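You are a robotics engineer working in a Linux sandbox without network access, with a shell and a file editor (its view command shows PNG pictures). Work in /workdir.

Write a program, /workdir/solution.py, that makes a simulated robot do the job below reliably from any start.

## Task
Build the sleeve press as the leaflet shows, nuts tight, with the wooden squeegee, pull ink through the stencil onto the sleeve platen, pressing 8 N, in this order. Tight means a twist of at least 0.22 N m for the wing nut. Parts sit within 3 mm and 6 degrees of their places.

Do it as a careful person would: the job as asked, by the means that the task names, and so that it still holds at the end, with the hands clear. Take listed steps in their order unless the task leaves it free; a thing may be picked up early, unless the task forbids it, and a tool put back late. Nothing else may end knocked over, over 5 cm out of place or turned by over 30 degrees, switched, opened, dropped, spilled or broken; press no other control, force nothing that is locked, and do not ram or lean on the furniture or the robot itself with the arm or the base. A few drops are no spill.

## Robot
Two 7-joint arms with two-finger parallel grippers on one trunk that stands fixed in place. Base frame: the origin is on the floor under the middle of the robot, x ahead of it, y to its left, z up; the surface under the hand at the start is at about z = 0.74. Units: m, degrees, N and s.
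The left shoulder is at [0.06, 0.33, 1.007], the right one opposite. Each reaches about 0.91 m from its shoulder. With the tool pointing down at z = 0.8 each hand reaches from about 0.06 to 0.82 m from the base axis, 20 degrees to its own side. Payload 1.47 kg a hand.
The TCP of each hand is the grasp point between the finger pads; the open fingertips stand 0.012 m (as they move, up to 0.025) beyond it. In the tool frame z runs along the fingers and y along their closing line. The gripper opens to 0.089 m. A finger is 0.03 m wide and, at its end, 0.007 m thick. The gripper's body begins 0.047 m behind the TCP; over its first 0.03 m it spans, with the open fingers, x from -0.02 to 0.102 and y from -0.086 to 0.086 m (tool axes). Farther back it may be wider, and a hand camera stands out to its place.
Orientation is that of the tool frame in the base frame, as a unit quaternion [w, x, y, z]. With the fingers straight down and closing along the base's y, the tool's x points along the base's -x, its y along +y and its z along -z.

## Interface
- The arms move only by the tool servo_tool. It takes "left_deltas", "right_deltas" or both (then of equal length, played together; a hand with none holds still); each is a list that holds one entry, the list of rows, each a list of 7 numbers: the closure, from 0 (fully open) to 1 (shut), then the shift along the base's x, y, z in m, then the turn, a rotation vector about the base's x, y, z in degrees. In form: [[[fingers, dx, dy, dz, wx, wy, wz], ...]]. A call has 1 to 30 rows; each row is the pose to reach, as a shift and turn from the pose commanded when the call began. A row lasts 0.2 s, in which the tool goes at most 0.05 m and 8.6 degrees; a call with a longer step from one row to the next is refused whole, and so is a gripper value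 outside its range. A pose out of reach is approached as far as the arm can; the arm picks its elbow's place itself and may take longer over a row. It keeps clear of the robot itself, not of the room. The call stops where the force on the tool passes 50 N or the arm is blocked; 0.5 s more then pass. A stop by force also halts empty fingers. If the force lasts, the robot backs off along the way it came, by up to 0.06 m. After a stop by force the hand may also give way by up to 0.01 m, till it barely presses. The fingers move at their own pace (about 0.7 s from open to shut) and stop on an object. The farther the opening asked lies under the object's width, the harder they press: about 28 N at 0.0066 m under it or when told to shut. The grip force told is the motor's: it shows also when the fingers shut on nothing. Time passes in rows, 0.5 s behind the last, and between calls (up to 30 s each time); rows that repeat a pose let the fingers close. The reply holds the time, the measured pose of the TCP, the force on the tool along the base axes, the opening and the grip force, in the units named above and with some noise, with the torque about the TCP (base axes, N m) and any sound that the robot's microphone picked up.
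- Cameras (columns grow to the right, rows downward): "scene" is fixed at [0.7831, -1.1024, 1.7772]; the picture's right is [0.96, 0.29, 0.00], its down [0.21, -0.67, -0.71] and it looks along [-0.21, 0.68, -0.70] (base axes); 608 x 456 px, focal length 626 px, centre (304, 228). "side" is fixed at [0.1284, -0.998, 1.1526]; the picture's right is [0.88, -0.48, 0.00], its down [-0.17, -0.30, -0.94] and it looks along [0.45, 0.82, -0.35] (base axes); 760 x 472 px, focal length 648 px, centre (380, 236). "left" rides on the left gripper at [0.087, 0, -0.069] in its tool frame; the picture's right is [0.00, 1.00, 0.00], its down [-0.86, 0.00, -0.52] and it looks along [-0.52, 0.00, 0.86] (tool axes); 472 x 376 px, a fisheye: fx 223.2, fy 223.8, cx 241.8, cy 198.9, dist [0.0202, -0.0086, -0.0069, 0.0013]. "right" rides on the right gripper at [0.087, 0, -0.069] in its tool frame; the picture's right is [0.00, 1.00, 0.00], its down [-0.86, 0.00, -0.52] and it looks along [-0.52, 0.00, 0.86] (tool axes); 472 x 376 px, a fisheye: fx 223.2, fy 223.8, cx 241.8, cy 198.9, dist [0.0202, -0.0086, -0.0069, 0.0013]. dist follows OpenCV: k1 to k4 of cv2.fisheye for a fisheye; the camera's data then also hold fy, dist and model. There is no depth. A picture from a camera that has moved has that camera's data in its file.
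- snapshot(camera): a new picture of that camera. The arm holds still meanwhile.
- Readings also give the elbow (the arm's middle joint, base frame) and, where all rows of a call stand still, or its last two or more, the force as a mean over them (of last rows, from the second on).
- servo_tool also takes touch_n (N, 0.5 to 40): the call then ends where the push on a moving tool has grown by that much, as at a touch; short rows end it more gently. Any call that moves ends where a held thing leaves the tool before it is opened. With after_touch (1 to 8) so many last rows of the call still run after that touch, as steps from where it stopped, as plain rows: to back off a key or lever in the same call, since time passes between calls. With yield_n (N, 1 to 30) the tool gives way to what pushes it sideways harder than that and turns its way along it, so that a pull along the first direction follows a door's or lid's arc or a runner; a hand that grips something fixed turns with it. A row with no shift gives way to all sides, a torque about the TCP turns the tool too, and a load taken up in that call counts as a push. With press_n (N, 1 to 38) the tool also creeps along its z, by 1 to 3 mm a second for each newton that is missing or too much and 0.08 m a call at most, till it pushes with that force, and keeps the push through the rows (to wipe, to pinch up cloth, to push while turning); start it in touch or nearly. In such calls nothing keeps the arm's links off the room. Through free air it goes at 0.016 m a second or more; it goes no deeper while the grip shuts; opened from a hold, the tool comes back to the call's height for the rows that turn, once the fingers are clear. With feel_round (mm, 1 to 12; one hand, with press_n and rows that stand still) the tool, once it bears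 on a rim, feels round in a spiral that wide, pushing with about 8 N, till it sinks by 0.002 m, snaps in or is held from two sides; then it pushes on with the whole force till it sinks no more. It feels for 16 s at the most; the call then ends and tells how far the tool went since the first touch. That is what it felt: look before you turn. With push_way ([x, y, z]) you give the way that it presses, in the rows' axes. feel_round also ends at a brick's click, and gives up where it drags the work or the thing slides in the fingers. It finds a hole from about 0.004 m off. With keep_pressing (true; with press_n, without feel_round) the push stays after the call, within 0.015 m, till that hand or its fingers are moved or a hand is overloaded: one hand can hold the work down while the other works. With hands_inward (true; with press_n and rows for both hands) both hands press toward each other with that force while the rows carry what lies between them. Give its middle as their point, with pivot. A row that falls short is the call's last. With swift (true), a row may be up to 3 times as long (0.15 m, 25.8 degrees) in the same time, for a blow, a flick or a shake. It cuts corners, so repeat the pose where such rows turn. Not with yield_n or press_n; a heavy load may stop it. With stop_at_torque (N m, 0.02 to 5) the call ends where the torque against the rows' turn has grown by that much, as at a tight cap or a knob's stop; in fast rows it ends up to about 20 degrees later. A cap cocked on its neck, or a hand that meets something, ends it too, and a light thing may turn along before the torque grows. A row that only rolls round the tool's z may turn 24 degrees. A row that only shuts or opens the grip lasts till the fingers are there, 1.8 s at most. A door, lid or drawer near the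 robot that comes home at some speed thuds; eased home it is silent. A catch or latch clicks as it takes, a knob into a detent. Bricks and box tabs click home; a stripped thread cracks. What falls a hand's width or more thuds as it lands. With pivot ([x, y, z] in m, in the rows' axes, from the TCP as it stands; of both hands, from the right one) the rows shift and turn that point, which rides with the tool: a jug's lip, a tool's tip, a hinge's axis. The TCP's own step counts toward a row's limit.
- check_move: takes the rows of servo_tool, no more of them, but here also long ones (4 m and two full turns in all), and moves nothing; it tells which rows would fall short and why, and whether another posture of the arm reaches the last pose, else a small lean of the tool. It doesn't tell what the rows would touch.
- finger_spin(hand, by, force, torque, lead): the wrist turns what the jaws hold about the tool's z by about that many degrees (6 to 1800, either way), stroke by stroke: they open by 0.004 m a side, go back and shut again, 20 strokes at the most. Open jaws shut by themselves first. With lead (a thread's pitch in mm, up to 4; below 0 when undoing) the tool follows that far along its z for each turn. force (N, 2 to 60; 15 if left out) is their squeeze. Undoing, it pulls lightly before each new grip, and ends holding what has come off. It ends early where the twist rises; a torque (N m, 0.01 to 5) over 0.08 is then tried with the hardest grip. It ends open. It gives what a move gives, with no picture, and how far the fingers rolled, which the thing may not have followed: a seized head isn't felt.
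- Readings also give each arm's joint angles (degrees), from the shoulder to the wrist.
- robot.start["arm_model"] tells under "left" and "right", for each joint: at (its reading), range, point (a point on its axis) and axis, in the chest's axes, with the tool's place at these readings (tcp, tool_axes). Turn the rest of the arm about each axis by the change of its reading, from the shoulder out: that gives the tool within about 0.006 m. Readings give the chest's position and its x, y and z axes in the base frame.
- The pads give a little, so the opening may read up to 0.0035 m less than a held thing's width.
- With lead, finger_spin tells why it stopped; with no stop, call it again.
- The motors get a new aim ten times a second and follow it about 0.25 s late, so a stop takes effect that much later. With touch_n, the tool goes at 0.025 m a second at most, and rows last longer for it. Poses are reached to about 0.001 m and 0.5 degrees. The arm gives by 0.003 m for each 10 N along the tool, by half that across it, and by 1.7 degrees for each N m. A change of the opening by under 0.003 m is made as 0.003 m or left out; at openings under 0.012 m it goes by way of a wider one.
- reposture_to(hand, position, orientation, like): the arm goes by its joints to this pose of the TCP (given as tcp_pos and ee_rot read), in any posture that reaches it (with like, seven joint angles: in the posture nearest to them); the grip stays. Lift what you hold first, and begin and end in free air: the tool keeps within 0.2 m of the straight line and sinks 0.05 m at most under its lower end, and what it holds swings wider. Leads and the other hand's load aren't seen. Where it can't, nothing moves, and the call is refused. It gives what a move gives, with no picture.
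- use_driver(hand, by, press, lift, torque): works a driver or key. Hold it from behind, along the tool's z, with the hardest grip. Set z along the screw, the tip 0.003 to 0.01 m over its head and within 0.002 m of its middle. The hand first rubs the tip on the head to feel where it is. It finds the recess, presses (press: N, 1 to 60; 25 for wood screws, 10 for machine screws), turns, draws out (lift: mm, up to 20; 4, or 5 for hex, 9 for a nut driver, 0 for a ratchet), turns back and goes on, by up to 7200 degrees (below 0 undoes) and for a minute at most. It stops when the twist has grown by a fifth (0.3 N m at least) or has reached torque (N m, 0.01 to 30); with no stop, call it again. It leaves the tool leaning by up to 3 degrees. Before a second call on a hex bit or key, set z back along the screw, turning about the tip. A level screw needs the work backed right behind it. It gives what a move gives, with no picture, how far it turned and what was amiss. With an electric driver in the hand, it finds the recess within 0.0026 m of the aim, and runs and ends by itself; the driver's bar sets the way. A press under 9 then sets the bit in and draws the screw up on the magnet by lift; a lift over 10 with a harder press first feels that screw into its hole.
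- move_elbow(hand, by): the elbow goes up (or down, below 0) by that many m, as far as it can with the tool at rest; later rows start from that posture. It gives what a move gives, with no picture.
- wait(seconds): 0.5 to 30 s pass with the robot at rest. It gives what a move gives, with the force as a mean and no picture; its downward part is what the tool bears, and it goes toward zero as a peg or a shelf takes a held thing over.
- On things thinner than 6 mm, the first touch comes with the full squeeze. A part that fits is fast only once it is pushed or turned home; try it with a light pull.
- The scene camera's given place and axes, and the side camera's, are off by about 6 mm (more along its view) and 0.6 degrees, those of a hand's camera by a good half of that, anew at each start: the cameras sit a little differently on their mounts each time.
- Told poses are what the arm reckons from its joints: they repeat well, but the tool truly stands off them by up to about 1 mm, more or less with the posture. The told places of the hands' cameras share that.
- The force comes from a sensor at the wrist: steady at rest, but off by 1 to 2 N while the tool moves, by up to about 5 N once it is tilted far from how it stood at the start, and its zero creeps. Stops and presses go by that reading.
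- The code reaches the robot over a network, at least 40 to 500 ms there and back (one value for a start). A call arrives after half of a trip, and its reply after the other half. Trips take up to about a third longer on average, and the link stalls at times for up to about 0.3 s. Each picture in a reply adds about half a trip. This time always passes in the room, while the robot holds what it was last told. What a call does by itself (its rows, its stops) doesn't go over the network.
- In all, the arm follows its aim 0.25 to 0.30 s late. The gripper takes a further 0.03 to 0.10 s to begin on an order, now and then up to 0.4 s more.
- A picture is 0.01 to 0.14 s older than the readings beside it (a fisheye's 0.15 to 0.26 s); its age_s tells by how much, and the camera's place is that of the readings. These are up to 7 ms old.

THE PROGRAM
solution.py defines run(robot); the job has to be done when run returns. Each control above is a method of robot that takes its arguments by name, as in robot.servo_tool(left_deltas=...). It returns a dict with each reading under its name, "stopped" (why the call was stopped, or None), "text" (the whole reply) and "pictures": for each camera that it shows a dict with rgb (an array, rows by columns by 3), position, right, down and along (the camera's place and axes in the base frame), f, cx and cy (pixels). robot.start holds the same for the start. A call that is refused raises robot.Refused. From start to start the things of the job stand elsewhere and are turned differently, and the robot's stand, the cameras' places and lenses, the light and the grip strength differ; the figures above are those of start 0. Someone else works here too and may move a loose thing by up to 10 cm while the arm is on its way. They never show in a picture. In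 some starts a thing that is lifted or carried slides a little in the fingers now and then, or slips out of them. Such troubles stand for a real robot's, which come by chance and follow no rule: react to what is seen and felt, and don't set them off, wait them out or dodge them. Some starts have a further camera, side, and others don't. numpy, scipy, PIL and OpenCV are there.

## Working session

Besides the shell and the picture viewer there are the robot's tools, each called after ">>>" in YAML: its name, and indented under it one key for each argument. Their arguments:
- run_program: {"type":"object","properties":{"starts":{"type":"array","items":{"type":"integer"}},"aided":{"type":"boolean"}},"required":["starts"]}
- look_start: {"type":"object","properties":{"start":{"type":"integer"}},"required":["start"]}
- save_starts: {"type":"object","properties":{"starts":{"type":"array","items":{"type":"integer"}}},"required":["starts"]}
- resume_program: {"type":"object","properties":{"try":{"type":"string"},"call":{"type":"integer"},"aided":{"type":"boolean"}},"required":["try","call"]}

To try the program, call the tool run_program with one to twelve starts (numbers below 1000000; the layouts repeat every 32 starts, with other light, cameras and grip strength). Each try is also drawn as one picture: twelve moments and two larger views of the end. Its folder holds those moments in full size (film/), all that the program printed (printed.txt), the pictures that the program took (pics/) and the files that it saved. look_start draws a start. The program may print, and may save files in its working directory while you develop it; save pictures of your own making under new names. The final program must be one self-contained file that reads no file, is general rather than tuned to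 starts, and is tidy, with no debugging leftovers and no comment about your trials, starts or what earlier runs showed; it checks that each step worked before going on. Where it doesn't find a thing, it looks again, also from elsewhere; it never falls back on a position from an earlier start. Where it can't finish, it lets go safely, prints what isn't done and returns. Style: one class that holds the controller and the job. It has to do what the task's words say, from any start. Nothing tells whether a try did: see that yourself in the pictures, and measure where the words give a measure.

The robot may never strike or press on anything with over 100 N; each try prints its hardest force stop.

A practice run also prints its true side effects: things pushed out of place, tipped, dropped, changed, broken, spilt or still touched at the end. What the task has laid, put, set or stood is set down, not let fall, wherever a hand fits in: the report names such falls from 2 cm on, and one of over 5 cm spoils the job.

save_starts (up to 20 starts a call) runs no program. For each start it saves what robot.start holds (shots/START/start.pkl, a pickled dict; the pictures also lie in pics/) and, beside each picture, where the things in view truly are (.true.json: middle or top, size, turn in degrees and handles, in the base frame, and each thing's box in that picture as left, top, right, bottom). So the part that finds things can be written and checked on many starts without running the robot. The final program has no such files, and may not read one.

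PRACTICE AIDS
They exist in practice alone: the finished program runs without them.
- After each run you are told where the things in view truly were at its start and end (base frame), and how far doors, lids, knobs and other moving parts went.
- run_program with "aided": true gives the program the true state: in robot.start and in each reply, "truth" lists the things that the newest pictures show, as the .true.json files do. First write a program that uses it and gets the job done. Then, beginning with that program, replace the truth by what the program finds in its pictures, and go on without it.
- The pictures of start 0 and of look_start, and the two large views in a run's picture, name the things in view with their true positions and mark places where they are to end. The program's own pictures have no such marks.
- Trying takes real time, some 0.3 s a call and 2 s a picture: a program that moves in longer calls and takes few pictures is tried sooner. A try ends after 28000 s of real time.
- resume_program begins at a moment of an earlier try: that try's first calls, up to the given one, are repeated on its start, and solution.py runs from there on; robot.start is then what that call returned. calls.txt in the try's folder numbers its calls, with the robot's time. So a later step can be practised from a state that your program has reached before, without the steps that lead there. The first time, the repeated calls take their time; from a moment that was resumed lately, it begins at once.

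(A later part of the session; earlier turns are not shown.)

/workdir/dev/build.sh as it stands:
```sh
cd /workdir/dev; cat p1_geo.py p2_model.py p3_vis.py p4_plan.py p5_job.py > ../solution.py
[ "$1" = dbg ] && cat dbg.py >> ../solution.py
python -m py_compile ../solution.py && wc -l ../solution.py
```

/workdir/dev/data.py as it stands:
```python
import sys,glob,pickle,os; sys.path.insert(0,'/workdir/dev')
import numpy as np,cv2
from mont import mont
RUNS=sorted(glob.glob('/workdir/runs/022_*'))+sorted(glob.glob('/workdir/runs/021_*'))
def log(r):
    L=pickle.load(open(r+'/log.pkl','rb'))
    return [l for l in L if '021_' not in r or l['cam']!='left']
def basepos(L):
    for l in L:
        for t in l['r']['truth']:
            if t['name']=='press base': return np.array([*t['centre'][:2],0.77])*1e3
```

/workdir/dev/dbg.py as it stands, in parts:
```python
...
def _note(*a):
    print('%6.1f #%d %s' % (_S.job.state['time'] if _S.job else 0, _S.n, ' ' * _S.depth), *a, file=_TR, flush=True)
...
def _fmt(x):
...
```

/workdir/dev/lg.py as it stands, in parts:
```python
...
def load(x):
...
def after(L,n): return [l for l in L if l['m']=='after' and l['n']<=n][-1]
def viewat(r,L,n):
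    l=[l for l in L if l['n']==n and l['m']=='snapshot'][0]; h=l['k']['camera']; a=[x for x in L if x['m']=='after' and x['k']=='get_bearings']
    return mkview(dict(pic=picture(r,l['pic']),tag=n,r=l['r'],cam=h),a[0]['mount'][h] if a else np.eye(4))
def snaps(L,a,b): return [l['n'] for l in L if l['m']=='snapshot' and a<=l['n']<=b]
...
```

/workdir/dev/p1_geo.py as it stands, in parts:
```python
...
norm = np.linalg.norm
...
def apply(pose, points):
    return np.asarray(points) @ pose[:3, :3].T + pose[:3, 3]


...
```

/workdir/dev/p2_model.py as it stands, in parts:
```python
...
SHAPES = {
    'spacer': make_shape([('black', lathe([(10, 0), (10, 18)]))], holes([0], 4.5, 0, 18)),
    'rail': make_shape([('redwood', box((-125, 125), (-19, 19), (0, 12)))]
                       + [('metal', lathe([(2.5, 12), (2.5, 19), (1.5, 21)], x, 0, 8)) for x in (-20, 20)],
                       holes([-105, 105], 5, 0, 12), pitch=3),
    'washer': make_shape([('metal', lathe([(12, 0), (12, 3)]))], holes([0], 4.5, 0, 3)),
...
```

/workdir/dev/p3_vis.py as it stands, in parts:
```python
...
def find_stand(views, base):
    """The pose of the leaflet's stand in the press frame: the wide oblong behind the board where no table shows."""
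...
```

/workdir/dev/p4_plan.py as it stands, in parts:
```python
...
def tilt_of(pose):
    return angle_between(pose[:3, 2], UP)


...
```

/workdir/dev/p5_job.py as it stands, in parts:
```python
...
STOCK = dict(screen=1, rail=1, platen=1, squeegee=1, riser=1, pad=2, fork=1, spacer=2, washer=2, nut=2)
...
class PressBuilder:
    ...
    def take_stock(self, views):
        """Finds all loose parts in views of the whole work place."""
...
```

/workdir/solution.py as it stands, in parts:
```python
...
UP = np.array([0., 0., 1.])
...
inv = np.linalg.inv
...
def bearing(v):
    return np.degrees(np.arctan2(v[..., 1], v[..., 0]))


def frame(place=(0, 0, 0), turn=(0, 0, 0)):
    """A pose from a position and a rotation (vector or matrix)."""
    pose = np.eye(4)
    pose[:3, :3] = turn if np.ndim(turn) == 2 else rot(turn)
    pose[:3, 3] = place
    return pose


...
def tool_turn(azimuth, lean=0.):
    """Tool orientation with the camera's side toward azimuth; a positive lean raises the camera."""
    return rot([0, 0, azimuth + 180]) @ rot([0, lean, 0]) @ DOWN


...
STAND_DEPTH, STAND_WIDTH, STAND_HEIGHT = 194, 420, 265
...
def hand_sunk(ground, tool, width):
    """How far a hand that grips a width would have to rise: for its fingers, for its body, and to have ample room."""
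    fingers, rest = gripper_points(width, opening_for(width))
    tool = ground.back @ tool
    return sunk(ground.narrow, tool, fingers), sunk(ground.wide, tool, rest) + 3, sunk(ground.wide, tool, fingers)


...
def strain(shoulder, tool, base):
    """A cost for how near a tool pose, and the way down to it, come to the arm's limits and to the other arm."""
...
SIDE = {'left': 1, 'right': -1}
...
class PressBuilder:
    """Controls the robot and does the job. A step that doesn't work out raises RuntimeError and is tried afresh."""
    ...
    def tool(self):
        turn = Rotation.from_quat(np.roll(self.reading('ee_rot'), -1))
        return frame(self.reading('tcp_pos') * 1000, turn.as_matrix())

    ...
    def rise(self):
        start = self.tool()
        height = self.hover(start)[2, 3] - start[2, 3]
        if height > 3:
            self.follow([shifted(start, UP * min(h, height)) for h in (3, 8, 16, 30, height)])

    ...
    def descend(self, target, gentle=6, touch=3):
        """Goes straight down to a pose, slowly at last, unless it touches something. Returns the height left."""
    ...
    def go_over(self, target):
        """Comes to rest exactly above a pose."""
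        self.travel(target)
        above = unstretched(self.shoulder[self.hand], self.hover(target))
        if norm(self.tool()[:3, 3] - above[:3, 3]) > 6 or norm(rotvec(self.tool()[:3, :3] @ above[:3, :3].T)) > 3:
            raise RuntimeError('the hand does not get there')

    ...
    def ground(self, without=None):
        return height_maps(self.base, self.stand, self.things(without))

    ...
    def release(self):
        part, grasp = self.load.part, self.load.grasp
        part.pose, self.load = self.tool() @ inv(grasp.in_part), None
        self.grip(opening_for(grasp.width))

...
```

```bash
cd /workdir/dev; cat mk.py | head -40; cat > t72.py <<'EOF'
# 603: is the spacer found in the later surveys / close looks?
from lg import *
r,L=load('040_start603'); st=pickle.load(open('/tmp/stands.pkl','rb'))['040_start603']
tr=open(r+'/trace.txt').read().splitlines()
import re
for x in tr:
    if re.search(r'survey|inspect|comb|take_stock|sweep',x): print(x[:150])
    if ' #3' in x[:12] and int(re.search(r'#(\d+)',x)[1])>300: break
EOF
python3 t72.py | head -50; ls /tmp/stands.pkl; ls /workdir/runs/040_start603/pics | wc -l
```

```text
import glob
exec(''.join(open(f).read() for f in sorted(glob.glob('/workdir/dev/p[1-5]_*.py'))))
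from data import *
def toolpose(r,h):
    w,x,y,z=r[h+'_ee_rot']; return frame(np.array(r[h+'_tcp_pos'])*1e3,Rotation.from_quat([x,y,z,w]).as_matrix())
def mkview(l,mount=np.eye(4)):
    v=make_view(l['pic'],mount); v.tag=l['tag']; v.truth=l['r'].get('truth'); v.h=l['cam']
    if l['cam'] in('left','right'):
        T=toolpose(l['r'],l['cam']); f,r=gripper_boxes(*[l['r'][l['cam']+'_width']*1e3]*2); v.tool=T
        for b in f+r[:5]: paint(v.usable,project(v,apply(T,lattice(b,12))),0,4)
    return v
def crop(v,c,size,px=240,objs=(),gain=1.0,img=None):
    eye=v.pose[:3,3]; z=unit(c-eye); x=unit(np.cross(v.pose[:3,1],z)); y=np.cross(z,x)
    g=(np.arange(px)-px/2+.5)*size/px
    P=c+g[None,:,None]*x+g[:,None,None]*y
    im=cv2.remap(v.image if img is None else img,project(v,P).astype('float32'),None,cv2.INTER_CUBIC)[...,::-1]
    im=(im*gain).clip(0,255).astype('uint8').copy()
    for S,T in objs:
        i,s=visible_edges(S,apply(inv(T),eye)); Q=apply(T,S.edge[i])-eye
        Q=Q/(Q@z)[:,None]*norm(c-eye)
        for a,b in zip(Q@x,Q@y): cv2.circle(im,(int((a*px/size+px/2)),int((b*px/size+px/2))),0 if px<300 else 1,(0,255,0),-1)
    return im
  89.4 #55   take_stock [14]
  89.4 #55   inspect spacer<-147.7 -198.1 -18.0|0> t0
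 130.7 #62   = inspect spacer<-147.3 -197.5 -18.0|0> t0 -> None F [0.  0.3 0.1] M0.01 w88.7 cpu0.6
 179.0 #93   inspect spacer<-176.0 -258.4 -20.1|88> t88
 185.3 #99   = inspect spacer<-183.6 -267.8 -20.0|90> t90 -> None F [-0.1  0.3 -0.1] M0.00 w88.5 cpu0.7
 206.7 #112   inspect spacer<-146.0 -217.0 38.7|54> t54
 212.9 #118   = inspect spacer<-158.9 -226.5 -8.0|90> t90 -> None F [ 0.1  0.2 -0.1] M0.01 w88.7 cpu0.9
 212.9 #118   inspect spacer<-158.9 -226.5 -8.0|90> t90
 219.4 #124   = inspect spacer<-159.0 -226.7 -8.0|90> t90 -> None F [0.1 0.2 0. ] M0.01 w88.7 cpu0.8
 247.4 #139   inspect spacer<-98.9 -101.7 3.5|14> t14
 255.7 #145   = inspect spacer<-99.9 -101.4 0.0|0> t0 -> None F [0.2 0.4 0. ] M0.00 w88.7 cpu0.5
 275.9 #161   inspect spacer<104.7 104.2 72.0|0> t0
 281.0 #167   !! inspect it is not where it was
 281.0 #167  survey
 310.1 #184   take_stock [8]
 310.1 #184   survey
 362.8 #201    take_stock [8]
 362.8 #201   sweep_platen
 423.1 #210    survey
 451.3 #228     take_stock [8]
 451.3 #228   comb spacer?
/tmp/stands.pkl
592
```

```bash
cd /workdir/dev; cat > t73.py <<'EOF'
# old vs new vision: first survey take_stock + 603
import sys,time,glob,importlib.machinery as M
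from lg import *
import lg
old={}; exec(open('final_037.txt').read(),old)
new=vars(lg)
def stock(ns,V,B,st):
    j=ns['PressBuilder'].__new__(ns['PressBuilder']); j.base=B; j.stand=st; j.sought_in_vain=[]
    j.parts=[SimpleNamespace(name=n,pose=None,stage=0,sure=False) for n,c in STOCK.items() for _ in range(c)]
    j.take_stock(V); return j.parts
if sys.argv[1]=='603':
    r,L=load('040_start603'); st=pickle.load(open('/tmp/stands.pkl','rb'))['040_start603']; P=np.array([630,38,749.])
    for a,b,near in ((162,167,1),(168,184,0),(185,201,0),(211,228,0)):
        A=after(L,b); B=A['base']; V=[viewat(r,L,n) for n in snaps(L,a,b)]
        things=[(SHAPES[p['name']],p['pose']) for p in A['parts'] if p['pose'] is not None and not(p['name']=='spacer' and p['stage']==0)]
        for nm,ns in(('old',old),('new',new)):
            th=[(ns['SHAPES'][p['name']],p['pose']) for p in A['parts'] if p['pose'] is not None and not(p['name']=='spacer' and p['stage']<3)]
            g=ns['height_maps'](B,st,th)
            F=ns['locate']('spacer',V,g,*((apply(B,[105,105,0]),130) if near else ()))
            print(a,b,nm,len(V),[(int(norm(f.centre-P)),round(f.agreement,2),round(f.support,2),round(f.merit,2),int(tilt_of(f.pose))) for f in F[:3]])
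else:
  for d in sorted(glob.glob('/workdir/runs/0[34][90]_*'))[int(sys.argv[1])::2]:
    if '/030_' in d: continue
    r,L=load(d.split('/')[-1]); a=[l for l in L if l['m']=='after' and l['k']=='get_bearings'][0]; B=a['base']
    V=[viewat(r,L,n) for n in snaps(L,0,a['n'])][2:]; st=find_stand(V,B); T={}
    for v in V:
        for t in v.truth: T[t['name'],tuple(np.round(t['centre'],2))]=t
    line=d[-3:]
    for nm,ns in(('old',old),('new',new)):
        bad=[]
        for p in stock(ns,V,B,st):
            if p.pose is None: bad.append(p.name+'?'); continue
            e=min([norm(apply(p.pose,SHAPES[p.name].centre)-np.array(t['centre'])*1e3) for t in T.values() if t['name'].endswith(p.name)] or [-1])
            if e>6 or e<0: bad.append('%s %.0f'%(p.name,e))
        line+=f' {nm}:{bad}'
    print(line,flush=True)
EOF
python3 t73.py 603; (python3 t73.py 0 > /tmp/o0 2>&1 & python3 t73.py 1 > /tmp/o1 2>&1; wait); cat /tmp/o0 /tmp/o1
```

```text
162 167 old 3 [(224, np.float64(0.01), np.float64(0.1), np.float64(0.11), 0)]
162 167 new 3 [(1, np.float64(0.92), np.float64(0.56), np.float64(1.48), 89)]
168 184 old 8 [(391, np.float64(0.64), np.float64(0.23), np.float64(0.87), 90), (390, np.float64(0.5), np.float64(0.21), np.float64(0.71), 89), (402, np.float64(0.0), np.float64(0.71), np.float64(0.66), 76)]
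168 184 new 8 [(1, np.float64(0.72), np.float64(0.78), np.float64(1.5), 89), (391, np.float64(0.64), np.float64(0.23), np.float64(0.87), 90), (390, np.float64(0.5), np.float64(0.21), np.float64(0.71), 89)]
185 201 old 8 [(393, np.float64(0.49), np.float64(0.26), np.float64(0.75), 90), (400, np.float64(0.29), np.float64(0.26), np.float64(0.56), 89), (409, np.float64(0.03), np.float64(0.56), np.float64(0.54), 89)]
185 201 new 8 [(1, np.float64(0.8), np.float64(0.77), np.float64(1.57), 89), (393, np.float64(0.49), np.float64(0.26), np.float64(0.75), 90), (400, np.float64(0.29), np.float64(0.26), np.float64(0.56), 89)]
211 228 old 8 [(434, np.float64(0.07), np.float64(0.38), np.float64(0.44), 0), (439, np.float64(0.1), np.float64(0.34), np.float64(0.44), 89), (467, np.float64(0.0), np.float64(0.39), np.float64(0.39), 89)]
211 228 new 8 [(1, np.float64(0.81), np.float64(0.66), np.float64(1.47), 90), (382, np.float64(0.0), np.float64(0.34), np.float64(0.34), 0)]
Still running in the background as job /tmp/bash_jobs.1000/a77d8539af0a (pid 6725).
```

```bash
cat /tmp/o0 /tmp/o1; cd /workdir/dev; cat t71.py; cat variant.py; echo ----; cat variant_light.txt; echo ----; cat variant_nat.txt
```

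```text
513 old:[] new:[]
521 old:[] new:[]
524 old:[] new:[]
538 old:['pad 13', 'spacer 7'] new:['pad 13', 'spacer 7']
542 old:[] new:[]
545 old:[] new:[]
578 old:[] new:[]
581 old:[] new:[]
587 old:[] new:[]
593 old:['nut?'] new:['nut?']
595 old:['nut 11'] new:['nut 11']
603 old:['nut 12', 'nut 13'] new:['nut 12', 'nut 13']
520 old:[] new:[]
523 old:[] new:[]
535 old:[] new:[]
541 old:[] new:[]
543 old:[] new:[]
553 old:[] new:[]
579 old:[] new:[]
585 old:[] new:[]
588 old:[] new:[]
594 old:['pad 13'] new:['pad 13']
597 old:[] new:[]
605 old:[] new:[]
# parts in the strip before the stand: plan / nudge / nothing
from t53 import *
S=pickle.load(open('/tmp/stands.pkl','rb')); name=sys.argv[1]; rng=np.random.default_rng(0); res={}
for run,st in S.items():
    r,L=load(run); a=[l for l in L if l['m']=='after' and l['k']=='get_bearings'][0]; j=job(a); j.stand=st
    p=[p for p in j.parts if p.name==name][0]; g=j.ground(p); sh=SHAPES[name]; k=0
    while k<int(sys.argv[2]):
        tilt,roll,_=RESTS[name][rng.integers(len(RESTS[name]))]; y=rng.uniform(-200,200)
        P=resting(sh,np.array([rng.uniform(170,260),y,TABLE_LEVEL]),tilt,roll,rng.uniform(0,360))
        E=apply(inv(st)@P,sh.edge); gap=np.min(-97+E[:,2]/2-E[:,0])
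        if k%2: P=shifted(P,[gap,0,0]); gap=0
        if gap<0 or apply(P,sh.edge)[:,0].min()<165: continue
        k+=1; p.pose=j.base@P; p.stuck=0
        try: j.plan(p,goals(j,name)); o='plan'
        except RuntimeError:
            N=[s for s in nudges(name,p.pose,g)]; ok=[s for s in N if min(strain(h,s.start,j.base) for h in j.shoulder.values())<np.inf]
            o='nudge' if ok else 'far' if N else 'none'
        res.setdefault(('touch' if k%2==0 else 'free',o),[]).append(int(j.base[0,3]))
print(name,{k:(len(v),sorted(set(v))) if k[1] in('far','none') else len(v) for k,v in sorted(res.items())})
ATTEMPTS = 9; _CAP = 3200
_attempt0 = PressBuilder.attempt
_out = []
def _attempt(self, name, action, *a):
    try: action(*a); return True
    except (RuntimeError, self.robot.Refused) as e:
        s = str(e); _note('SETBACK', name, s[:150]); _out.append(s if s == 'DROP' else '.'); return False
PressBuilder.attempt = _attempt
def _work(self):
    steps = [('b', self.get_bearings)] + [(n, self.fit, n) for n in LEAFLET for _ in range(STOCK[n])] + [('pull', self.pull), ('away', self.put_away)]
    line = []
    for s in steps:
        _out.clear(); ok = self.persist(*s)
        if _out or not ok: line.append(s[0] + ':' + ''.join(_out).replace('DROP', 'D') + ('' if ok else ' FAILED'))
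        if not ok and s[0] in ('b', 'spacer', 'rail'): break
    self.attempt('park', self.park); print(' '.join(line))
PressBuilder.work = _work

_SLIDE = {585: (34, 20, 28), 587: (10, 10, 15), 588: (5, 0, 8), 605: (12, -10, -15)}
_pull0 = PressBuilder.pull
def _pull(self):
    _pull0(self)
    dz, dx, a = _SLIDE.pop(_START, (0, 0, 0))
    if dz:
        load = self.load; o = load.origin; self.go_over(o); self.descend(shifted(o, -UP * 2), 8)
        self.load = None; self.grip(33); T = shifted(self.tool(), UP * dz + o[:3, 0] * dx); tip = apply(T, UP * 20)
        self.follow([T, turned_about(T, tip, T[:3, 1] * a)], shift=8); self.grip(12); self.load = load
        self.follow([shifted(self.tool(), UP * 50), shifted(T, UP * 50), shifted(T, UP * 50 + self.base[:3, 0] * 60)], shift=15); _note('SLID', dz, dx, a)
PressBuilder.pull = _pull
----
ATTEMPTS = 9; _CAP = 3200
_rng = np.random.default_rng(_START); _dropped = set()
_P = dict(spacer=.05, rail=.1, washer=.15, nut=.3, fork=.2, riser=.2, platen=.1, pad=.05, screen=.1, squeegee=.2)
_pick0 = PressBuilder.pick
def _pick(self, part, grasp):
    _pick0(self, part, grasp)
    if id(part) in _dropped or _rng.random() > _P[part.name]: return
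    _dropped.add(id(part)); T = self.tool(); seats = self.seats(part.name) or [frame((64, 0, 0))]
    way = (self.base @ seats[0] @ grasp.in_part - T)[:3, 3] * [1, 1, 0] * _rng.choice([0, _rng.random(), _rng.random()])
    end = self.hover(turned_about(shifted(T, way), T[:3, 3] + way, _rng.normal(0, 3, 3) * (1 if SHAPES[part.name].radius < 90 else .3)))
    if strain(self.shoulder[self.hand], end, self.base) > 4 or self.meets_stand(end): end = T
    self.follow([end]); _note('DROP', part.name, _fmt(self.tool()))
    self.opening[self.hand] = grasp.width + 5
    try: self.follow([shifted(end, unit(way + 1e-3) * [12, 12, 0])] * 2, shift=6)
    except RuntimeError: pass
    raise RuntimeError('DROP')
PressBuilder.pick = _pick
_attempt0 = PressBuilder.attempt
_out = []
def _attempt(self, name, action, *a):
    try: action(*a); return True
    except (RuntimeError, self.robot.Refused) as e:
        s = str(e); _note('SETBACK', name, s[:150]); _out.append(s if s == 'DROP' else '.'); return False
PressBuilder.attempt = _attempt
def _work(self):
    steps = [('b', self.get_bearings)] + [(n, self.fit, n) for n in LEAFLET for _ in range(STOCK[n])] + [('pull', self.pull), ('away', self.put_away)]
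    line = []
    for s in steps:
        _out.clear(); ok = self.persist(*s)
        if _out or not ok: line.append(s[0] + ':' + ''.join(_out).replace('DROP', 'D') + ('' if ok else ' FAILED'))
        if not ok and s[0] in ('b', 'spacer', 'rail'): break
    self.attempt('park', self.park); print(' '.join(line))
PressBuilder.work = _work
----
ATTEMPTS = 9; _CAP = 3200
_attempt0 = PressBuilder.attempt
_out = []
def _attempt(self, name, action, *a):
    try: action(*a); return True
    except (RuntimeError, self.robot.Refused) as e:
        s = str(e); _note('SETBACK', name, s[:150]); _out.append(s if s == 'DROP' else '.'); return False
PressBuilder.attempt = _attempt
def _work(self):
    steps = [('b', self.get_bearings)] + [(n, self.fit, n) for n in LEAFLET for _ in range(STOCK[n])] + [('pull', self.pull), ('away', self.put_away)]
    line = []
    for s in steps:
        _out.clear(); ok = self.persist(*s)
        if _out or not ok: line.append(s[0] + ':' + ''.join(_out).replace('DROP', 'D') + ('' if ok else ' FAILED'))
        if not ok and s[0] in ('b', 'spacer', 'rail'): break
    self.attempt('park', self.park); print(' '.join(line))
PressBuilder.work = _work
```

```bash
cd /workdir/dev; cp variant.py variant_slide.txt; cp variant_nat.txt variant.py; cat >> variant.py <<'EOF'

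_rng = np.random.default_rng(_START); _todo = {'spacer'} | set(_rng.choice(['nut', 'washer', 'pad', 'fork'], 1))
_pick0 = PressBuilder.pick
def _pick(self, part, grasp):
    _pick0(self, part, grasp)
    if part.name not in _todo: return
    sh = self.shoulder[self.hand]; held = apply(inv(grasp.in_part), SHAPES[part.name].edge); g = self.ground(part)
    for _ in range(40):
        spot = apply(self.stand, [-STAND_DEPTH / 2 - _rng.uniform(16, 30), SIDE[self.hand] * _rng.uniform(0, 200), 0])
        if spot[0] < 182: continue
        turn = tool_turn(bearing(self.base[:3, 0]) + _rng.choice([90, -90]), 0)
        T = frame(apply(self.base, spot) + UP * (_rng.uniform(3, 14) - np.min(held @ turn[2])), turn)
        if strain(sh, T, self.base) < 3 and max(hand_sunk(g, T, grasp.width)[:2]) < 0: break
    else: return
    _todo.discard(part.name); old = self.load.origin @ inv(grasp.in_part)
    self.go_over(T); self.descend(T, 8); _note('DROP', part.name, _fmt(self.tool()))
    self.release(); self.rise(); part.pose = old; part.sure = False
    raise RuntimeError('DROP')
PressBuilder.pick = _pick
EOF
cp variant.py variant_strip.txt; bash build.sh dbg
```

```text
1964 ../solution.py
```

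>>> run_program:
  starts: [616,627,631,635,637,608,610,613,619,622]
  aided: true

```text
start 616: the program ran to its end; ended at 3204 s after 1505 calls; force stops 0; side effects: sp pad1 on the floor; picture: runs/041_start616/film.png
truly, at the start (base frame, m): rail spacer middle [0.499, -0.426, 0.761], turned -132.0 degrees; rail washer middle [0.631, -0.355, 0.762], turned -90.0 degrees; rail spacer middle [0.518, -0.334, 0.761], turned -163.0 degrees; rail washer middle [0.631, -0.411, 0.762], turned -90.0 degrees; register rail middle [0.758, -0.269, 0.761], turned 3.0 degrees; platen riser middle [0.423, -0.359, 0.761], turned 172.0 degrees; sleeve platen middle [0.498, -0.203, 0.758], turned 88.0 degrees; sleeve screen middle [0.615, 0.365, 0.769], turned -90.0 degrees; wing nut middle [0.57, -0.313, 0.76], turned -50.0 degrees; screen pad middle [0.408, 0.288, 0.767], turned -170.0 degrees; wing nut middle [0.616, -0.169, 0.76], turned 154.0 degrees; screen pad middle [0.478, 0.395, 0.767], turned -116.0 degrees; register fork middle [0.432, 0.208, 0.76], turned -90.0 degrees; wooden squeegee middle [0.611, 0.22, 0.789], turned -90.0 degrees; press base middle [0.571, 0.01, 0.783], turned -90.0 degrees; press board middle [0.571, 0.01, 0.755], turned -90.0 degrees
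truly, at the end (base frame, m): rail spacer middle [0.636, 0.114, 0.779], turned -18.0 degrees; rail washer middle [0.636, 0.114, 0.801], turned -85.0 degrees; rail spacer middle [0.645, -0.096, 0.779], turned -164.0 degrees; rail washer middle [0.645, -0.095, 0.801], turned -90.0 degrees; register rail middle [0.641, 0.009, 0.798], turned 92.0 degrees; platen riser middle [0.531, 0.005, 0.779], turned 92.0 degrees; sleeve platen middle [0.531, 0.005, 0.793], turned 92.0 degrees; sleeve screen middle [0.615, 0.365, 0.769], turned -90.0 degrees; wing nut middle [0.636, 0.114, 0.813], turned 167.0 degrees; screen pad middle [0.429, -0.055, 0.792], turned 83.0 degrees; wing nut middle [0.645, -0.096, 0.813], turned 159.0 degrees; screen pad middle [0.367, 0.194, 0.015], turned -78.0 degrees; register fork middle [0.641, 0.009, 0.811], turned -87.0 degrees; wooden squeegee middle [0.611, 0.22, 0.789], turned -90.0 degrees; press base middle [0.536, 0.005, 0.783], turned -88.0 degrees; press board middle [0.571, 0.01, 0.755], turned -90.0 degrees
wing nut tightened with 0.41 N m
wing nut tightened with 0.41 N m
stopped 'cap'
t=3204 calls=1506 pics=450 cpu=407 mem=275

start 627: the program ran to its end; ended at 1520 s after 903 calls; force stops 0; side effects: none; picture: runs/041_start627/film.png
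truly, at the start (base frame, m): rail spacer middle [0.538, -0.307, 0.761], turned -86.0 degrees; rail washer middle [0.681, -0.355, 0.762], turned -90.0 degrees; rail spacer middle [0.485, -0.356, 0.761], turned 146.0 degrees; rail washer middle [0.681, -0.411, 0.762], turned -90.0 degrees; register rail middle [0.845, -0.292, 0.759], turned 160.0 degrees; platen riser middle [0.621, -0.287, 0.761], turned -90.0 degrees; sleeve platen middle [0.5, -0.198, 0.758], turned 90.0 degrees; sleeve screen middle [0.665, 0.365, 0.769], turned -90.0 degrees; wing nut middle [0.451, -0.429, 0.75], turned 57.0 degrees; screen pad middle [0.509, 0.373, 0.767], turned -68.0 degrees; wing nut middle [0.579, -0.452, 0.749], turned -31.0 degrees; screen pad middle [0.455, 0.407, 0.767], turned 176.0 degrees; register fork middle [0.58, 0.217, 0.76], turned -73.0 degrees; wooden squeegee middle [0.661, 0.22, 0.789], turned -90.0 degrees; press base middle [0.621, 0.01, 0.783], turned -90.0 degrees; press board middle [0.621, 0.01, 0.755], turned -90.0 degrees
truly, at the end (base frame, m): rail spacer middle [0.726, -0.095, 0.779], turned -90.0 degrees; rail washer middle [0.726, -0.095, 0.802], turned -92.0 degrees; rail spacer middle [0.726, 0.114, 0.779], turned -174.0 degrees; rail washer middle [0.726, 0.114, 0.802], turned -5.0 degrees; register rail middle [0.726, 0.009, 0.798], turned -90.0 degrees; platen riser middle [0.616, 0.01, 0.779], turned -90.0 degrees; sleeve platen middle [0.616, 0.01, 0.793], turned 90.0 degrees; sleeve screen middle [0.625, 0.009, 0.809], turned -90.0 degrees; wing nut middle [0.726, 0.115, 0.813], turned -126.0 degrees; screen pad middle [0.511, -0.045, 0.792], turned -67.0 degrees; wing nut middle [0.725, -0.095, 0.813], turned -148.0 degrees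; screen pad middle [0.511, 0.065, 0.792], turned 123.0 degrees; register fork middle [0.726, 0.009, 0.812], turned 91.0 degrees; wooden squeegee middle [0.661, 0.22, 0.789], turned -91.0 degrees
wing nut tightened with 0.56 N m
wing nut tightened with 0.42 N m
stroke pulled with 7.9 N; 96% of the print shows
nut:. nut:..
t=1520 calls=903 pics=169 cpu=96 mem=275

start 631: the program ran to its end; ended at 1694 s after 947 calls; force stops 0; side effects: none; picture: runs/041_start631/film.png
truly, at the start (base frame, m): rail spacer middle [0.382, -0.129, 0.749], turned 87.0 degrees; rail washer middle [0.631, -0.305, 0.762], turned -90.0 degrees; rail spacer middle [0.435, -0.305, 0.761], turned 166.0 degrees; rail washer middle [0.631, -0.361, 0.762], turned -90.0 degrees; register rail middle [0.786, -0.256, 0.759], turned -2.0 degrees; platen riser middle [0.571, -0.237, 0.761], turned -90.0 degrees; sleeve platen middle [0.571, -0.148, 0.758], turned -90.0 degrees; sleeve screen middle [0.615, 0.415, 0.769], turned -90.0 degrees; wing nut middle [0.528, -0.384, 0.76], turned 0.0 degrees; screen pad middle [0.464, 0.417, 0.767], turned -63.0 degrees; wing nut middle [0.451, -0.397, 0.749], turned -139.0 degrees; screen pad middle [0.409, 0.344, 0.767], turned 97.0 degrees; register fork middle [0.568, 0.276, 0.76], turned -111.0 degrees; wooden squeegee middle [0.44, 0.507, 0.789], turned -20.0 degrees; press base middle [0.571, 0.06, 0.783], turned -90.0 degrees; press board middle [0.571, 0.06, 0.755], turned -90.0 degrees
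truly, at the end (base frame, m): rail spacer middle [0.676, 0.166, 0.779], turned -69.0 degrees; rail washer middle [0.676, -0.044, 0.801], turned -89.0 degrees; rail spacer middle [0.677, -0.043, 0.779], turned 160.0 degrees; rail washer middle [0.677, 0.166, 0.802], turned -76.0 degrees; register rail middle [0.677, 0.061, 0.798], turned 90.0 degrees; platen riser middle [0.568, 0.061, 0.779], turned -90.0 degrees; sleeve platen middle [0.568, 0.061, 0.793], turned -90.0 degrees; sleeve screen middle [0.575, 0.06, 0.809], turned -90.0 degrees; wing nut middle [0.676, -0.044, 0.813], turned 112.0 degrees; screen pad middle [0.462, 0.116, 0.792], turned -62.0 degrees; wing nut middle [0.676, 0.166, 0.813], turned -120.0 degrees; screen pad middle [0.462, 0.006, 0.792], turned 89.0 degrees; register fork middle [0.677, 0.061, 0.812], turned -90.0 degrees; wooden squeegee middle [0.442, 0.482, 0.789], turned -20.0 degrees
wing nut tightened with 0.48 N m
wing nut tightened with 0.48 N m
stroke pulled with 7.4 N; 100% of the print shows

t=1694 calls=947 pics=168 cpu=92 mem=274

start 635: the program ran to its end; ended at 1590 s after 908 calls; force stops 0; side effects: none; picture: runs/041_start635/film.png
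truly, at the start (base frame, m): rail spacer middle [0.273, -0.287, 0.761], turned -152.0 degrees; rail washer middle [0.481, -0.455, 0.762], turned -90.0 degrees; rail spacer middle [0.246, -0.357, 0.749], turned -90.0 degrees; rail washer middle [0.481, -0.511, 0.762], turned -90.0 degrees; register rail middle [0.64, -0.411, 0.759], turned 149.0 degrees; platen riser middle [0.414, -0.331, 0.761], turned 94.0 degrees; sleeve platen middle [0.267, -0.517, 0.758], turned 7.0 degrees; sleeve screen middle [0.465, 0.265, 0.769], turned -90.0 degrees; wing nut middle [0.424, -0.527, 0.76], turned 140.0 degrees; screen pad middle [0.312, 0.342, 0.767], turned -107.0 degrees; wing nut middle [0.472, -0.281, 0.76], turned 18.0 degrees; screen pad middle [0.28, 0.085, 0.767], turned 78.0 degrees; register fork middle [0.257, 0.222, 0.758], turned 165.0 degrees; wooden squeegee middle [0.384, 0.127, 0.789], turned 24.0 degrees; press base middle [0.421, -0.09, 0.783], turned -90.0 degrees; press board middle [0.421, -0.09, 0.755], turned -90.0 degrees
truly, at the end (base frame, m): rail spacer middle [0.526, -0.195, 0.779], turned -150.0 degrees; rail washer middle [0.526, -0.196, 0.802], turned -91.0 degrees; rail spacer middle [0.526, 0.015, 0.779], turned -90.0 degrees; rail washer middle [0.526, 0.015, 0.801], turned -86.0 degrees; register rail middle [0.526, -0.091, 0.798], turned -90.0 degrees; platen riser middle [0.416, -0.09, 0.779], turned 90.0 degrees; sleeve platen middle [0.416, -0.09, 0.793], turned 90.0 degrees; sleeve screen middle [0.425, -0.091, 0.809], turned -90.0 degrees; wing nut middle [0.526, 0.014, 0.813], turned 165.0 degrees; screen pad middle [0.311, -0.145, 0.792], turned 112.0 degrees; wing nut middle [0.525, -0.196, 0.813], turned -176.0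 degrees; screen pad middle [0.312, -0.035, 0.792], turned -163.0 degrees; register fork middle [0.526, -0.091, 0.812], turned 90.0 degrees; wooden squeegee middle [0.384, 0.128, 0.789], turned 23.0 degrees
wing nut tightened with 0.43 N m
wing nut tightened with 0.41 N m
stroke pulled with 7.1 N; 99% of the print shows
spacer:. nut:.
t=1590 calls=908 pics=177 cpu=98 mem=274

start 637: the program ran to its end; ended at 2292 s after 1240 calls; force stops 0; side effects: none; picture: runs/041_start637/film.png
truly, at the start (base frame, m): rail spacer middle [0.271, -0.141, 0.761], turned 71.0 degrees; rail washer middle [0.481, -0.305, 0.762], turned -90.0 degrees; rail spacer middle [0.425, -0.371, 0.761], turned -8.0 degrees; rail washer middle [0.481, -0.361, 0.762], turned -90.0 degrees; register rail middle [0.631, -0.266, 0.759], turned -145.0 degrees; platen riser middle [0.35, -0.322, 0.761], turned 22.0 degrees; sleeve platen middle [0.421, -0.148, 0.758], turned -90.0 degrees; sleeve screen middle [0.465, 0.415, 0.769], turned -90.0 degrees; wing nut middle [0.275, -0.397, 0.75], turned 130.0 degrees; screen pad middle [0.408, 0.28, 0.767], turned 8.0 degrees; wing nut middle [0.336, -0.218, 0.76], turned -55.0 degrees; screen pad middle [0.355, 0.298, 0.767], turned -2.0 degrees; register fork middle [0.323, 0.407, 0.76], turned -70.0 degrees; wooden squeegee middle [0.26, 0.252, 0.789], turned -155.0 degrees; press base middle [0.421, 0.06, 0.783], turned -90.0 degrees; press board middle [0.421, 0.06, 0.755], turned -90.0 degrees
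truly, at the end (base frame, m): rail spacer middle [0.526, -0.045, 0.779], turned 74.0 degrees; rail washer middle [0.526, -0.044, 0.802], turned -91.0 degrees; rail spacer middle [0.526, 0.166, 0.779], turned -9.0 degrees; rail washer middle [0.526, 0.166, 0.802], turned -90.0 degrees; register rail middle [0.526, 0.061, 0.798], turned -90.0 degrees; platen riser middle [0.417, 0.061, 0.779], turned 90.0 degrees; sleeve platen middle [0.417, 0.061, 0.793], turned -90.0 degrees; sleeve screen middle [0.426, 0.059, 0.809], turned -90.0 degrees; wing nut middle [0.526, -0.045, 0.813], turned -118.0 degrees; screen pad middle [0.312, 0.005, 0.792], turned 48.0 degrees; wing nut middle [0.525, 0.165, 0.813], turned -131.0 degrees; screen pad middle [0.311, 0.115, 0.792], turned 105.0 degrees; register fork middle [0.526, 0.061, 0.812], turned 90.0 degrees; wooden squeegee middle [0.287, 0.251, 0.789], turned -155.0 degrees; red t-shirt middle [0.46, -0.637, 0.766], its own corners (two of the hem, then the upper outer ends) [[0.453, -0.655, 0.741], [0.511, -0.621, 0.741], [0.547, -0.599, 0.745], [0.387, -0.703, 0.741]], the middle of its top edge [0.575, -0.636, 0.741], 24% lying open
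wing nut tightened with 0.47 N m
wing nut tightened with 0.49 N m
stroke pulled with 7.7 N; 95% of the print shows
nut:D... nut:..... fork:.
t=2292 calls=1240 pics=327 cpu=386 mem=275

start 608: the program ran to its end; ended at 1568 s after 826 calls; force stops 0; side effects: none; picture: runs/041_start608/film.png
truly, at the start (base frame, m): rail spacer middle [0.388, -0.295, 0.761], turned 10.0 degrees; rail washer middle [0.581, -0.455, 0.762], turned -90.0 degrees; rail spacer middle [0.38, -0.399, 0.761], turned -22.0 degrees; rail washer middle [0.581, -0.511, 0.762], turned -90.0 degrees; register rail middle [0.745, -0.399, 0.759], turned -22.0 degrees; platen riser middle [0.521, -0.387, 0.761], turned -90.0 degrees; sleeve platen middle [0.521, -0.298, 0.758], turned -90.0 degrees; sleeve screen middle [0.565, 0.265, 0.769], turned -90.0 degrees; wing nut middle [0.529, -0.522, 0.76], turned -140.0 degrees; screen pad middle [0.355, -0.048, 0.767], turned 102.0 degrees; wing nut middle [0.387, -0.482, 0.76], turned 144.0 degrees; screen pad middle [0.372, 0.152, 0.767], turned -39.0 degrees; register fork middle [0.381, 0.296, 0.76], turned -54.0 degrees; wooden squeegee middle [0.477, 0.139, 0.789], turned 23.0 degrees; press base middle [0.521, -0.09, 0.783], turned -90.0 degrees; press board middle [0.521, -0.09, 0.755], turned -90.0 degrees
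truly, at the end (base frame, m): rail spacer middle [0.627, -0.194, 0.779], turned 11.0 degrees; rail washer middle [0.626, -0.194, 0.801], turned -87.0 degrees; rail washer middle [0.626, 0.016, 0.801], turned -89.0 degrees; register rail middle [0.626, -0.089, 0.798], turned 90.0 degrees; platen riser middle [0.517, -0.089, 0.779], turned -89.0 degrees; sleeve platen middle [0.516, -0.089, 0.793], turned -90.0 degrees; sleeve screen middle [0.526, -0.09, 0.809], turned -90.0 degrees; wing nut middle [0.626, -0.194, 0.813], turned 164.0 degrees; screen pad middle [0.412, -0.145, 0.792], turned 168.0 degrees; wing nut middle [0.626, 0.016, 0.813], turned 164.0 degrees; screen pad middle [0.412, -0.035, 0.792], turned -134.0 degrees; register fork middle [0.626, -0.089, 0.811], turned 91.0 degrees; wooden squeegee middle [0.478, 0.138, 0.789], turned 23.0 degrees
wing nut tightened with 0.41 N m
wing nut tightened with 0.41 N m
stroke pulled with 8.6 N; 100% of the print shows
riser:.
t=1568 calls=826 pics=156 cpu=89 mem=276

start 610: the program ran to its end; ended at 2470 s after 1278 calls; force stops 0; side effects: none; picture: runs/041_start610/film.png
truly, at the start (base frame, m): rail spacer middle [0.412, -0.309, 0.761], turned 129.0 degrees; rail washer middle [0.481, -0.305, 0.762], turned -90.0 degrees; rail spacer middle [0.348, -0.376, 0.761], turned -163.0 degrees; rail washer middle [0.481, -0.361, 0.762], turned -90.0 degrees; register rail middle [0.546, -0.245, 0.762], turned -90.0 degrees; platen riser middle [0.421, -0.237, 0.761], turned -90.0 degrees; sleeve platen middle [0.429, -0.162, 0.758], turned 82.0 degrees; sleeve screen middle [0.465, 0.415, 0.769], turned -90.0 degrees; wing nut middle [0.407, -0.366, 0.76], turned -42.0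 degrees; screen pad middle [0.232, 0.448, 0.755], turned 174.0 degrees; wing nut middle [0.26, -0.159, 0.76], turned -127.0 degrees; screen pad middle [0.3, 0.576, 0.755], turned -99.0 degrees; register fork middle [0.297, 0.372, 0.76], turned -170.0 degrees; wooden squeegee middle [0.331, 0.253, 0.789], turned 46.0 degrees; press base middle [0.421, 0.06, 0.783], turned -90.0 degrees; press board middle [0.421, 0.06, 0.755], turned -90.0 degrees
truly, at the end (base frame, m): rail spacer middle [0.525, -0.045, 0.779], turned 119.0 degrees; rail washer middle [0.524, -0.046, 0.801], turned -92.0 degrees; rail spacer middle [0.526, 0.164, 0.779], turned -158.0 degrees; rail washer middle [0.525, 0.165, 0.801], turned -86.0 degrees; register rail middle [0.526, 0.059, 0.798], turned -90.0 degrees; platen riser middle [0.416, 0.06, 0.779], turned -90.0 degrees; sleeve platen middle [0.395, -0.031, 0.776], turned 61.0 degrees; sleeve screen middle [0.424, 0.059, 0.809], turned -90.0 degrees; wing nut middle [0.525, 0.164, 0.813], turned -17.0 degrees; screen pad middle [0.311, 0.005, 0.792], turned 140.0 degrees; wing nut middle [0.525, -0.046, 0.813], turned 94.0 degrees; screen pad middle [0.311, 0.115, 0.792], turned -123.0 degrees; register fork middle [0.526, 0.059, 0.811], turned 90.0 degrees; wooden squeegee middle [0.325, 0.247, 0.789], turned 45.0 degrees; red t-shirt middle [0.46, -0.637, 0.766], its own corners (two of the hem, then the upper outer ends) [[0.453, -0.655, 0.741], [0.511, -0.621, 0.741], [0.547, -0.599, 0.745], [0.387, -0.703, 0.741]], the middle of its top edge [0.575, -0.636, 0.741], 24% lying open
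wing nut tightened with 0.66 N m
wing nut tightened with 0.48 N m
stroke pulled with 7.1 N; 0% of the print shows
stroke pulled with 8.7 N; 0% of the print shows
stroke pulled with 7.2 N; 0% of the print shows
stroke pulled with 8.7 N; 0% of the print shows
stroke pulled with 7.0 N; 0% of the print shows
stroke pulled with 7.0 N; 0% of the print shows
stroke pulled with 7.6 N; 0% of the print shows
stroke pulled with 8.7 N; 0% of the print shows
pad:.. pull:......... FAILED
t=2470 calls=1278 pics=246 cpu=149 mem=275

start 613: the program ran to its end; ended at 1464 s after 874 calls; force stops 0; side effects: none; picture: runs/041_start613/film.png
truly, at the start (base frame, m): rail spacer middle [0.59, -0.42, 0.761], turned 124.0 degrees; rail washer middle [0.631, -0.405, 0.762], turned -90.0 degrees; rail spacer middle [0.409, -0.33, 0.761], turned -76.0 degrees; rail washer middle [0.631, -0.461, 0.762], turned -90.0 degrees; register rail middle [0.696, -0.345, 0.762], turned -90.0 degrees; platen riser middle [0.571, -0.337, 0.761], turned -90.0 degrees; sleeve platen middle [0.571, -0.248, 0.758], turned -90.0 degrees; sleeve screen middle [0.615, 0.315, 0.769], turned -90.0 degrees; wing nut middle [0.41, -0.389, 0.76], turned 139.0 degrees; screen pad middle [0.427, 0.133, 0.767], turned -19.0 degrees; wing nut middle [0.492, -0.487, 0.76], turned 150.0 degrees; screen pad middle [0.405, 0.357, 0.767], turned -64.0 degrees; register fork middle [0.403, 0.237, 0.758], turned -165.0 degrees; wooden squeegee middle [0.536, 0.145, 0.789], turned 148.0 degrees; press base middle [0.571, -0.04, 0.783], turned -90.0 degrees; press board middle [0.571, -0.04, 0.755], turned -90.0 degrees
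truly, at the end (base frame, m): rail spacer middle [0.676, 0.065, 0.779], turned 154.0 degrees; rail washer middle [0.676, -0.145, 0.802], turned -93.0 degrees; rail spacer middle [0.676, -0.145, 0.779], turned -66.0 degrees; rail washer middle [0.676, 0.064, 0.802], turned -92.0 degrees; register rail middle [0.675, -0.041, 0.798], turned -90.0 degrees; platen riser middle [0.566, -0.041, 0.779], turned -90.0 degrees; sleeve platen middle [0.566, -0.04, 0.793], turned -90.0 degrees; sleeve screen middle [0.575, -0.04, 0.809], turned -90.0 degrees; wing nut middle [0.675, -0.145, 0.813], turned -128.0 degrees; screen pad middle [0.461, -0.095, 0.792], turned 100.0 degrees; wing nut middle [0.676, 0.065, 0.813], turned -175.0 degrees; screen pad middle [0.462, 0.015, 0.792], turned 79.0 degrees; register fork middle [0.675, -0.041, 0.812], turned 90.0 degrees; wooden squeegee middle [0.536, 0.144, 0.789], turned 149.0 degrees
wing nut tightened with 0.52 N m
wing nut tightened with 0.46 N m
stroke pulled with 8.3 N; 100% of the print shows
platen:.
t=1464 calls=874 pics=163 cpu=90 mem=274

start 619: the program ran to its end; ended at 1512 s after 809 calls; force stops 0; side effects: none; picture: runs/041_start619/film.png
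truly, at the start (base frame, m): rail spacer middle [0.67, -0.306, 0.749], turned 86.0 degrees; rail washer middle [0.531, -0.305, 0.762], turned -90.0 degrees; rail spacer middle [0.314, -0.004, 0.761], turned 89.0 degrees; rail washer middle [0.531, -0.361, 0.762], turned -90.0 degrees; register rail middle [0.596, -0.245, 0.762], turned -90.0 degrees; platen riser middle [0.502, -0.26, 0.761], turned 88.0 degrees; sleeve platen middle [0.471, -0.148, 0.758], turned -90.0 degrees; sleeve screen middle [0.515, 0.415, 0.769], turned -90.0 degrees; wing nut middle [0.417, -0.333, 0.76], turned 85.0 degrees; screen pad middle [0.306, 0.393, 0.767], turned -107.0 degrees; wing nut middle [0.379, -0.299, 0.76], turned 105.0 degrees; screen pad middle [0.428, 0.3, 0.767], turned 145.0 degrees; register fork middle [0.441, 0.233, 0.76], turned 18.0 degrees; wooden squeegee middle [0.31, 0.249, 0.789], turned -53.0 degrees; press base middle [0.471, 0.06, 0.783], turned -90.0 degrees; press board middle [0.471, 0.06, 0.755], turned -90.0 degrees
truly, at the end (base frame, m): rail spacer middle [0.576, 0.164, 0.779], turned 118.0 degrees; rail washer middle [0.576, -0.045, 0.802], turned -90.0 degrees; rail spacer middle [0.576, -0.045, 0.779], turned 99.0 degrees; rail washer middle [0.575, 0.166, 0.802], turned -58.0 degrees; register rail middle [0.576, 0.06, 0.798], turned -90.0 degrees; platen riser middle [0.467, 0.06, 0.779], turned 90.0 degrees; sleeve platen middle [0.466, 0.06, 0.793], turned -89.0 degrees; sleeve screen middle [0.476, 0.06, 0.809], turned -90.0 degrees; wing nut middle [0.576, 0.165, 0.813], turned 89.0 degrees; screen pad middle [0.362, 0.115, 0.792], turned 93.0 degrees; wing nut middle [0.575, -0.045, 0.813], turned 62.0 degrees; screen pad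 middle [0.361, 0.005, 0.792], turned 68.0 degrees; register fork middle [0.576, 0.06, 0.812], turned -90.0 degrees; wooden squeegee middle [0.336, 0.25, 0.789], turned -53.0 degrees; red t-shirt middle [0.51, -0.637, 0.766], its own corners (two of the hem, then the upper outer ends) [[0.503, -0.655, 0.741], [0.561, -0.621, 0.741], [0.597, -0.599, 0.745], [0.437, -0.703, 0.741]], the middle of its top edge [0.625, -0.636, 0.741], 24% lying open
wing nut tightened with 0.44 N m
wing nut tightened with 0.43 N m
stroke pulled with 8.2 N; 91% of the print shows

t=1512 calls=809 pics=152 cpu=97 mem=275

start 622: the program ran to its end; ended at 1514 s after 865 calls; force stops 0; side effects: none; picture: runs/041_start622/film.png
truly, at the start (base frame, m): rail spacer middle [0.587, -0.268, 0.761], turned 126.0 degrees; rail washer middle [0.631, -0.255, 0.762], turned -90.0 degrees; rail spacer middle [0.455, -0.205, 0.761], turned -179.0 degrees; rail washer middle [0.631, -0.311, 0.762], turned -90.0 degrees; register rail middle [0.696, -0.195, 0.762], turned -90.0 degrees; platen riser middle [0.512, -0.208, 0.761], turned -10.0 degrees; sleeve platen middle [0.571, -0.098, 0.758], turned -90.0 degrees; sleeve screen middle [0.615, 0.465, 0.769], turned -90.0 degrees; wing nut middle [0.441, -0.319, 0.76], turned 28.0 degrees; screen pad middle [0.463, 0.476, 0.767], turned 116.0 degrees; wing nut middle [0.397, -0.189, 0.75], turned 3.0 degrees; screen pad middle [0.515, 0.307, 0.767], turned 145.0 degrees; register fork middle [0.462, 0.411, 0.76], turned -127.0 degrees; wooden squeegee middle [0.611, 0.32, 0.789], turned -90.0 degrees; press base middle [0.571, 0.11, 0.783], turned -90.0 degrees; press board middle [0.571, 0.11, 0.755], turned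 -90.0 degrees
truly, at the end (base frame, m): rail spacer middle [0.676, 0.216, 0.779], turned 148.0 degrees; rail washer middle [0.676, 0.005, 0.801], turned -90.0 degrees; rail spacer middle [0.676, 0.004, 0.779], turned 180.0 degrees; rail washer middle [0.676, 0.215, 0.801], turned -54.0 degrees; register rail middle [0.676, 0.109, 0.798], turned -90.0 degrees; platen riser middle [0.566, 0.11, 0.779], turned -90.0 degrees; sleeve platen middle [0.567, 0.11, 0.793], turned -90.0 degrees; sleeve screen middle [0.576, 0.11, 0.809], turned -90.0 degrees; wing nut middle [0.676, 0.005, 0.813], turned -26.0 degrees; screen pad middle [0.462, 0.165, 0.792], turned 99.0 degrees; wing nut middle [0.676, 0.215, 0.813], turned 67.0 degrees; screen pad middle [0.462, 0.055, 0.792], turned 79.0 degrees; register fork middle [0.676, 0.109, 0.811], turned 90.0 degrees; wooden squeegee middle [0.612, 0.32, 0.789], turned -90.0 degrees; red t-shirt middle [0.61, -0.587, 0.766], its own corners (two of the hem, then the upper outer ends) [[0.602, -0.605, 0.741], [0.661, -0.571, 0.741], [0.697, -0.549, 0.745], [0.537, -0.653, 0.741]], the middle of its top edge [0.725, -0.587, 0.741], 24% lying open
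wing nut tightened with 0.50 N m
wing nut tightened with 0.65 N m
stroke pulled with 7.3 N; 100% of the print shows
fork:.
t=1514 calls=865 pics=158 cpu=96 mem=274
```

```bash
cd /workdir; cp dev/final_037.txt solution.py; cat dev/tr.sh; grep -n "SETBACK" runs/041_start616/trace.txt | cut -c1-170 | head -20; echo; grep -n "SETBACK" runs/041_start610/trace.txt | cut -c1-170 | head
```

```text
# tr.sh run from to : compact trace
awk -v a=$2 -v b=$3 '$1>=a && $1<=b' /workdir/runs/$1/trace.txt | grep -v "= find\|= sight_base\| find \|= inspect\| plan [a-z]*<" | sed 's/-> None //; s/cpu[0-9.]*//; s/\[ */[/g; s/  */ /g' | cut -c1-${4:-140}
308: 471.8 #219  SETBACK rail it does not go down
309: 475.9 #221  SETBACK getting clear stopped in row 5 (right hand): the held thing left the tool; the commanded pose is now the measured one
333: 516.2 #242  SETBACK rail something is in the way of the fingers
350: 541.8 #256  SETBACK rail something is in the way of the fingers
567: 686.5 #315  SETBACK washer it is not where it was
584: 699.0 #322  SETBACK washer it is not where it was
1025: 990.0 #453  SETBACK washer it is not where it was
1223:1072.5 #482  SETBACK washer it is not where it was
1243:1087.1 #493  SETBACK washer it is not where it was
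1548:1210.2 #533  SETBACK washer it is not where it was
1718:1286.1 #557  SETBACK washer it is not where it was
1930:1417.1 #618  SETBACK washer it is not where it was
2327:1927.8 #866  SETBACK nut stopped in row 6 (right hand): the held thing left the tool; the commanded pose is now the measured one
2373:2030.2 #913  SETBACK nut stopped in row 5 (left hand): the held thing left the tool; the commanded pose is now the measured one
2690:2750.6 #1269  SETBACK pad it is not where it was
2770:2943.4 #1375  SETBACK pad it is not to be seen
2885:3140.8 #1481  SETBACK pad it is not to be seen

796:1370.2 #727  SETBACK pad it does not go down
836:1491.8 #787  SETBACK pad it does not go down
981:1815.7 #966  SETBACK pull the print is not whole
1002:1885.6 #1001  SETBACK pull the print is not whole
1023:1956.5 #1036  SETBACK pull the print is not whole
1060:2041.4 #1076  SETBACK pull stopped in row 5 (left hand): the held thing left the tool; the commanded pose is now the measured one
1080:2102.7 #1107  SETBACK pull the print is not whole
1107:2177.8 #1142  SETBACK pull the print is not whole
1136:2250.8 #1177  SETBACK pull the print is not whole
1179:2368.4 #1230  SETBACK pull the print is not whole
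```

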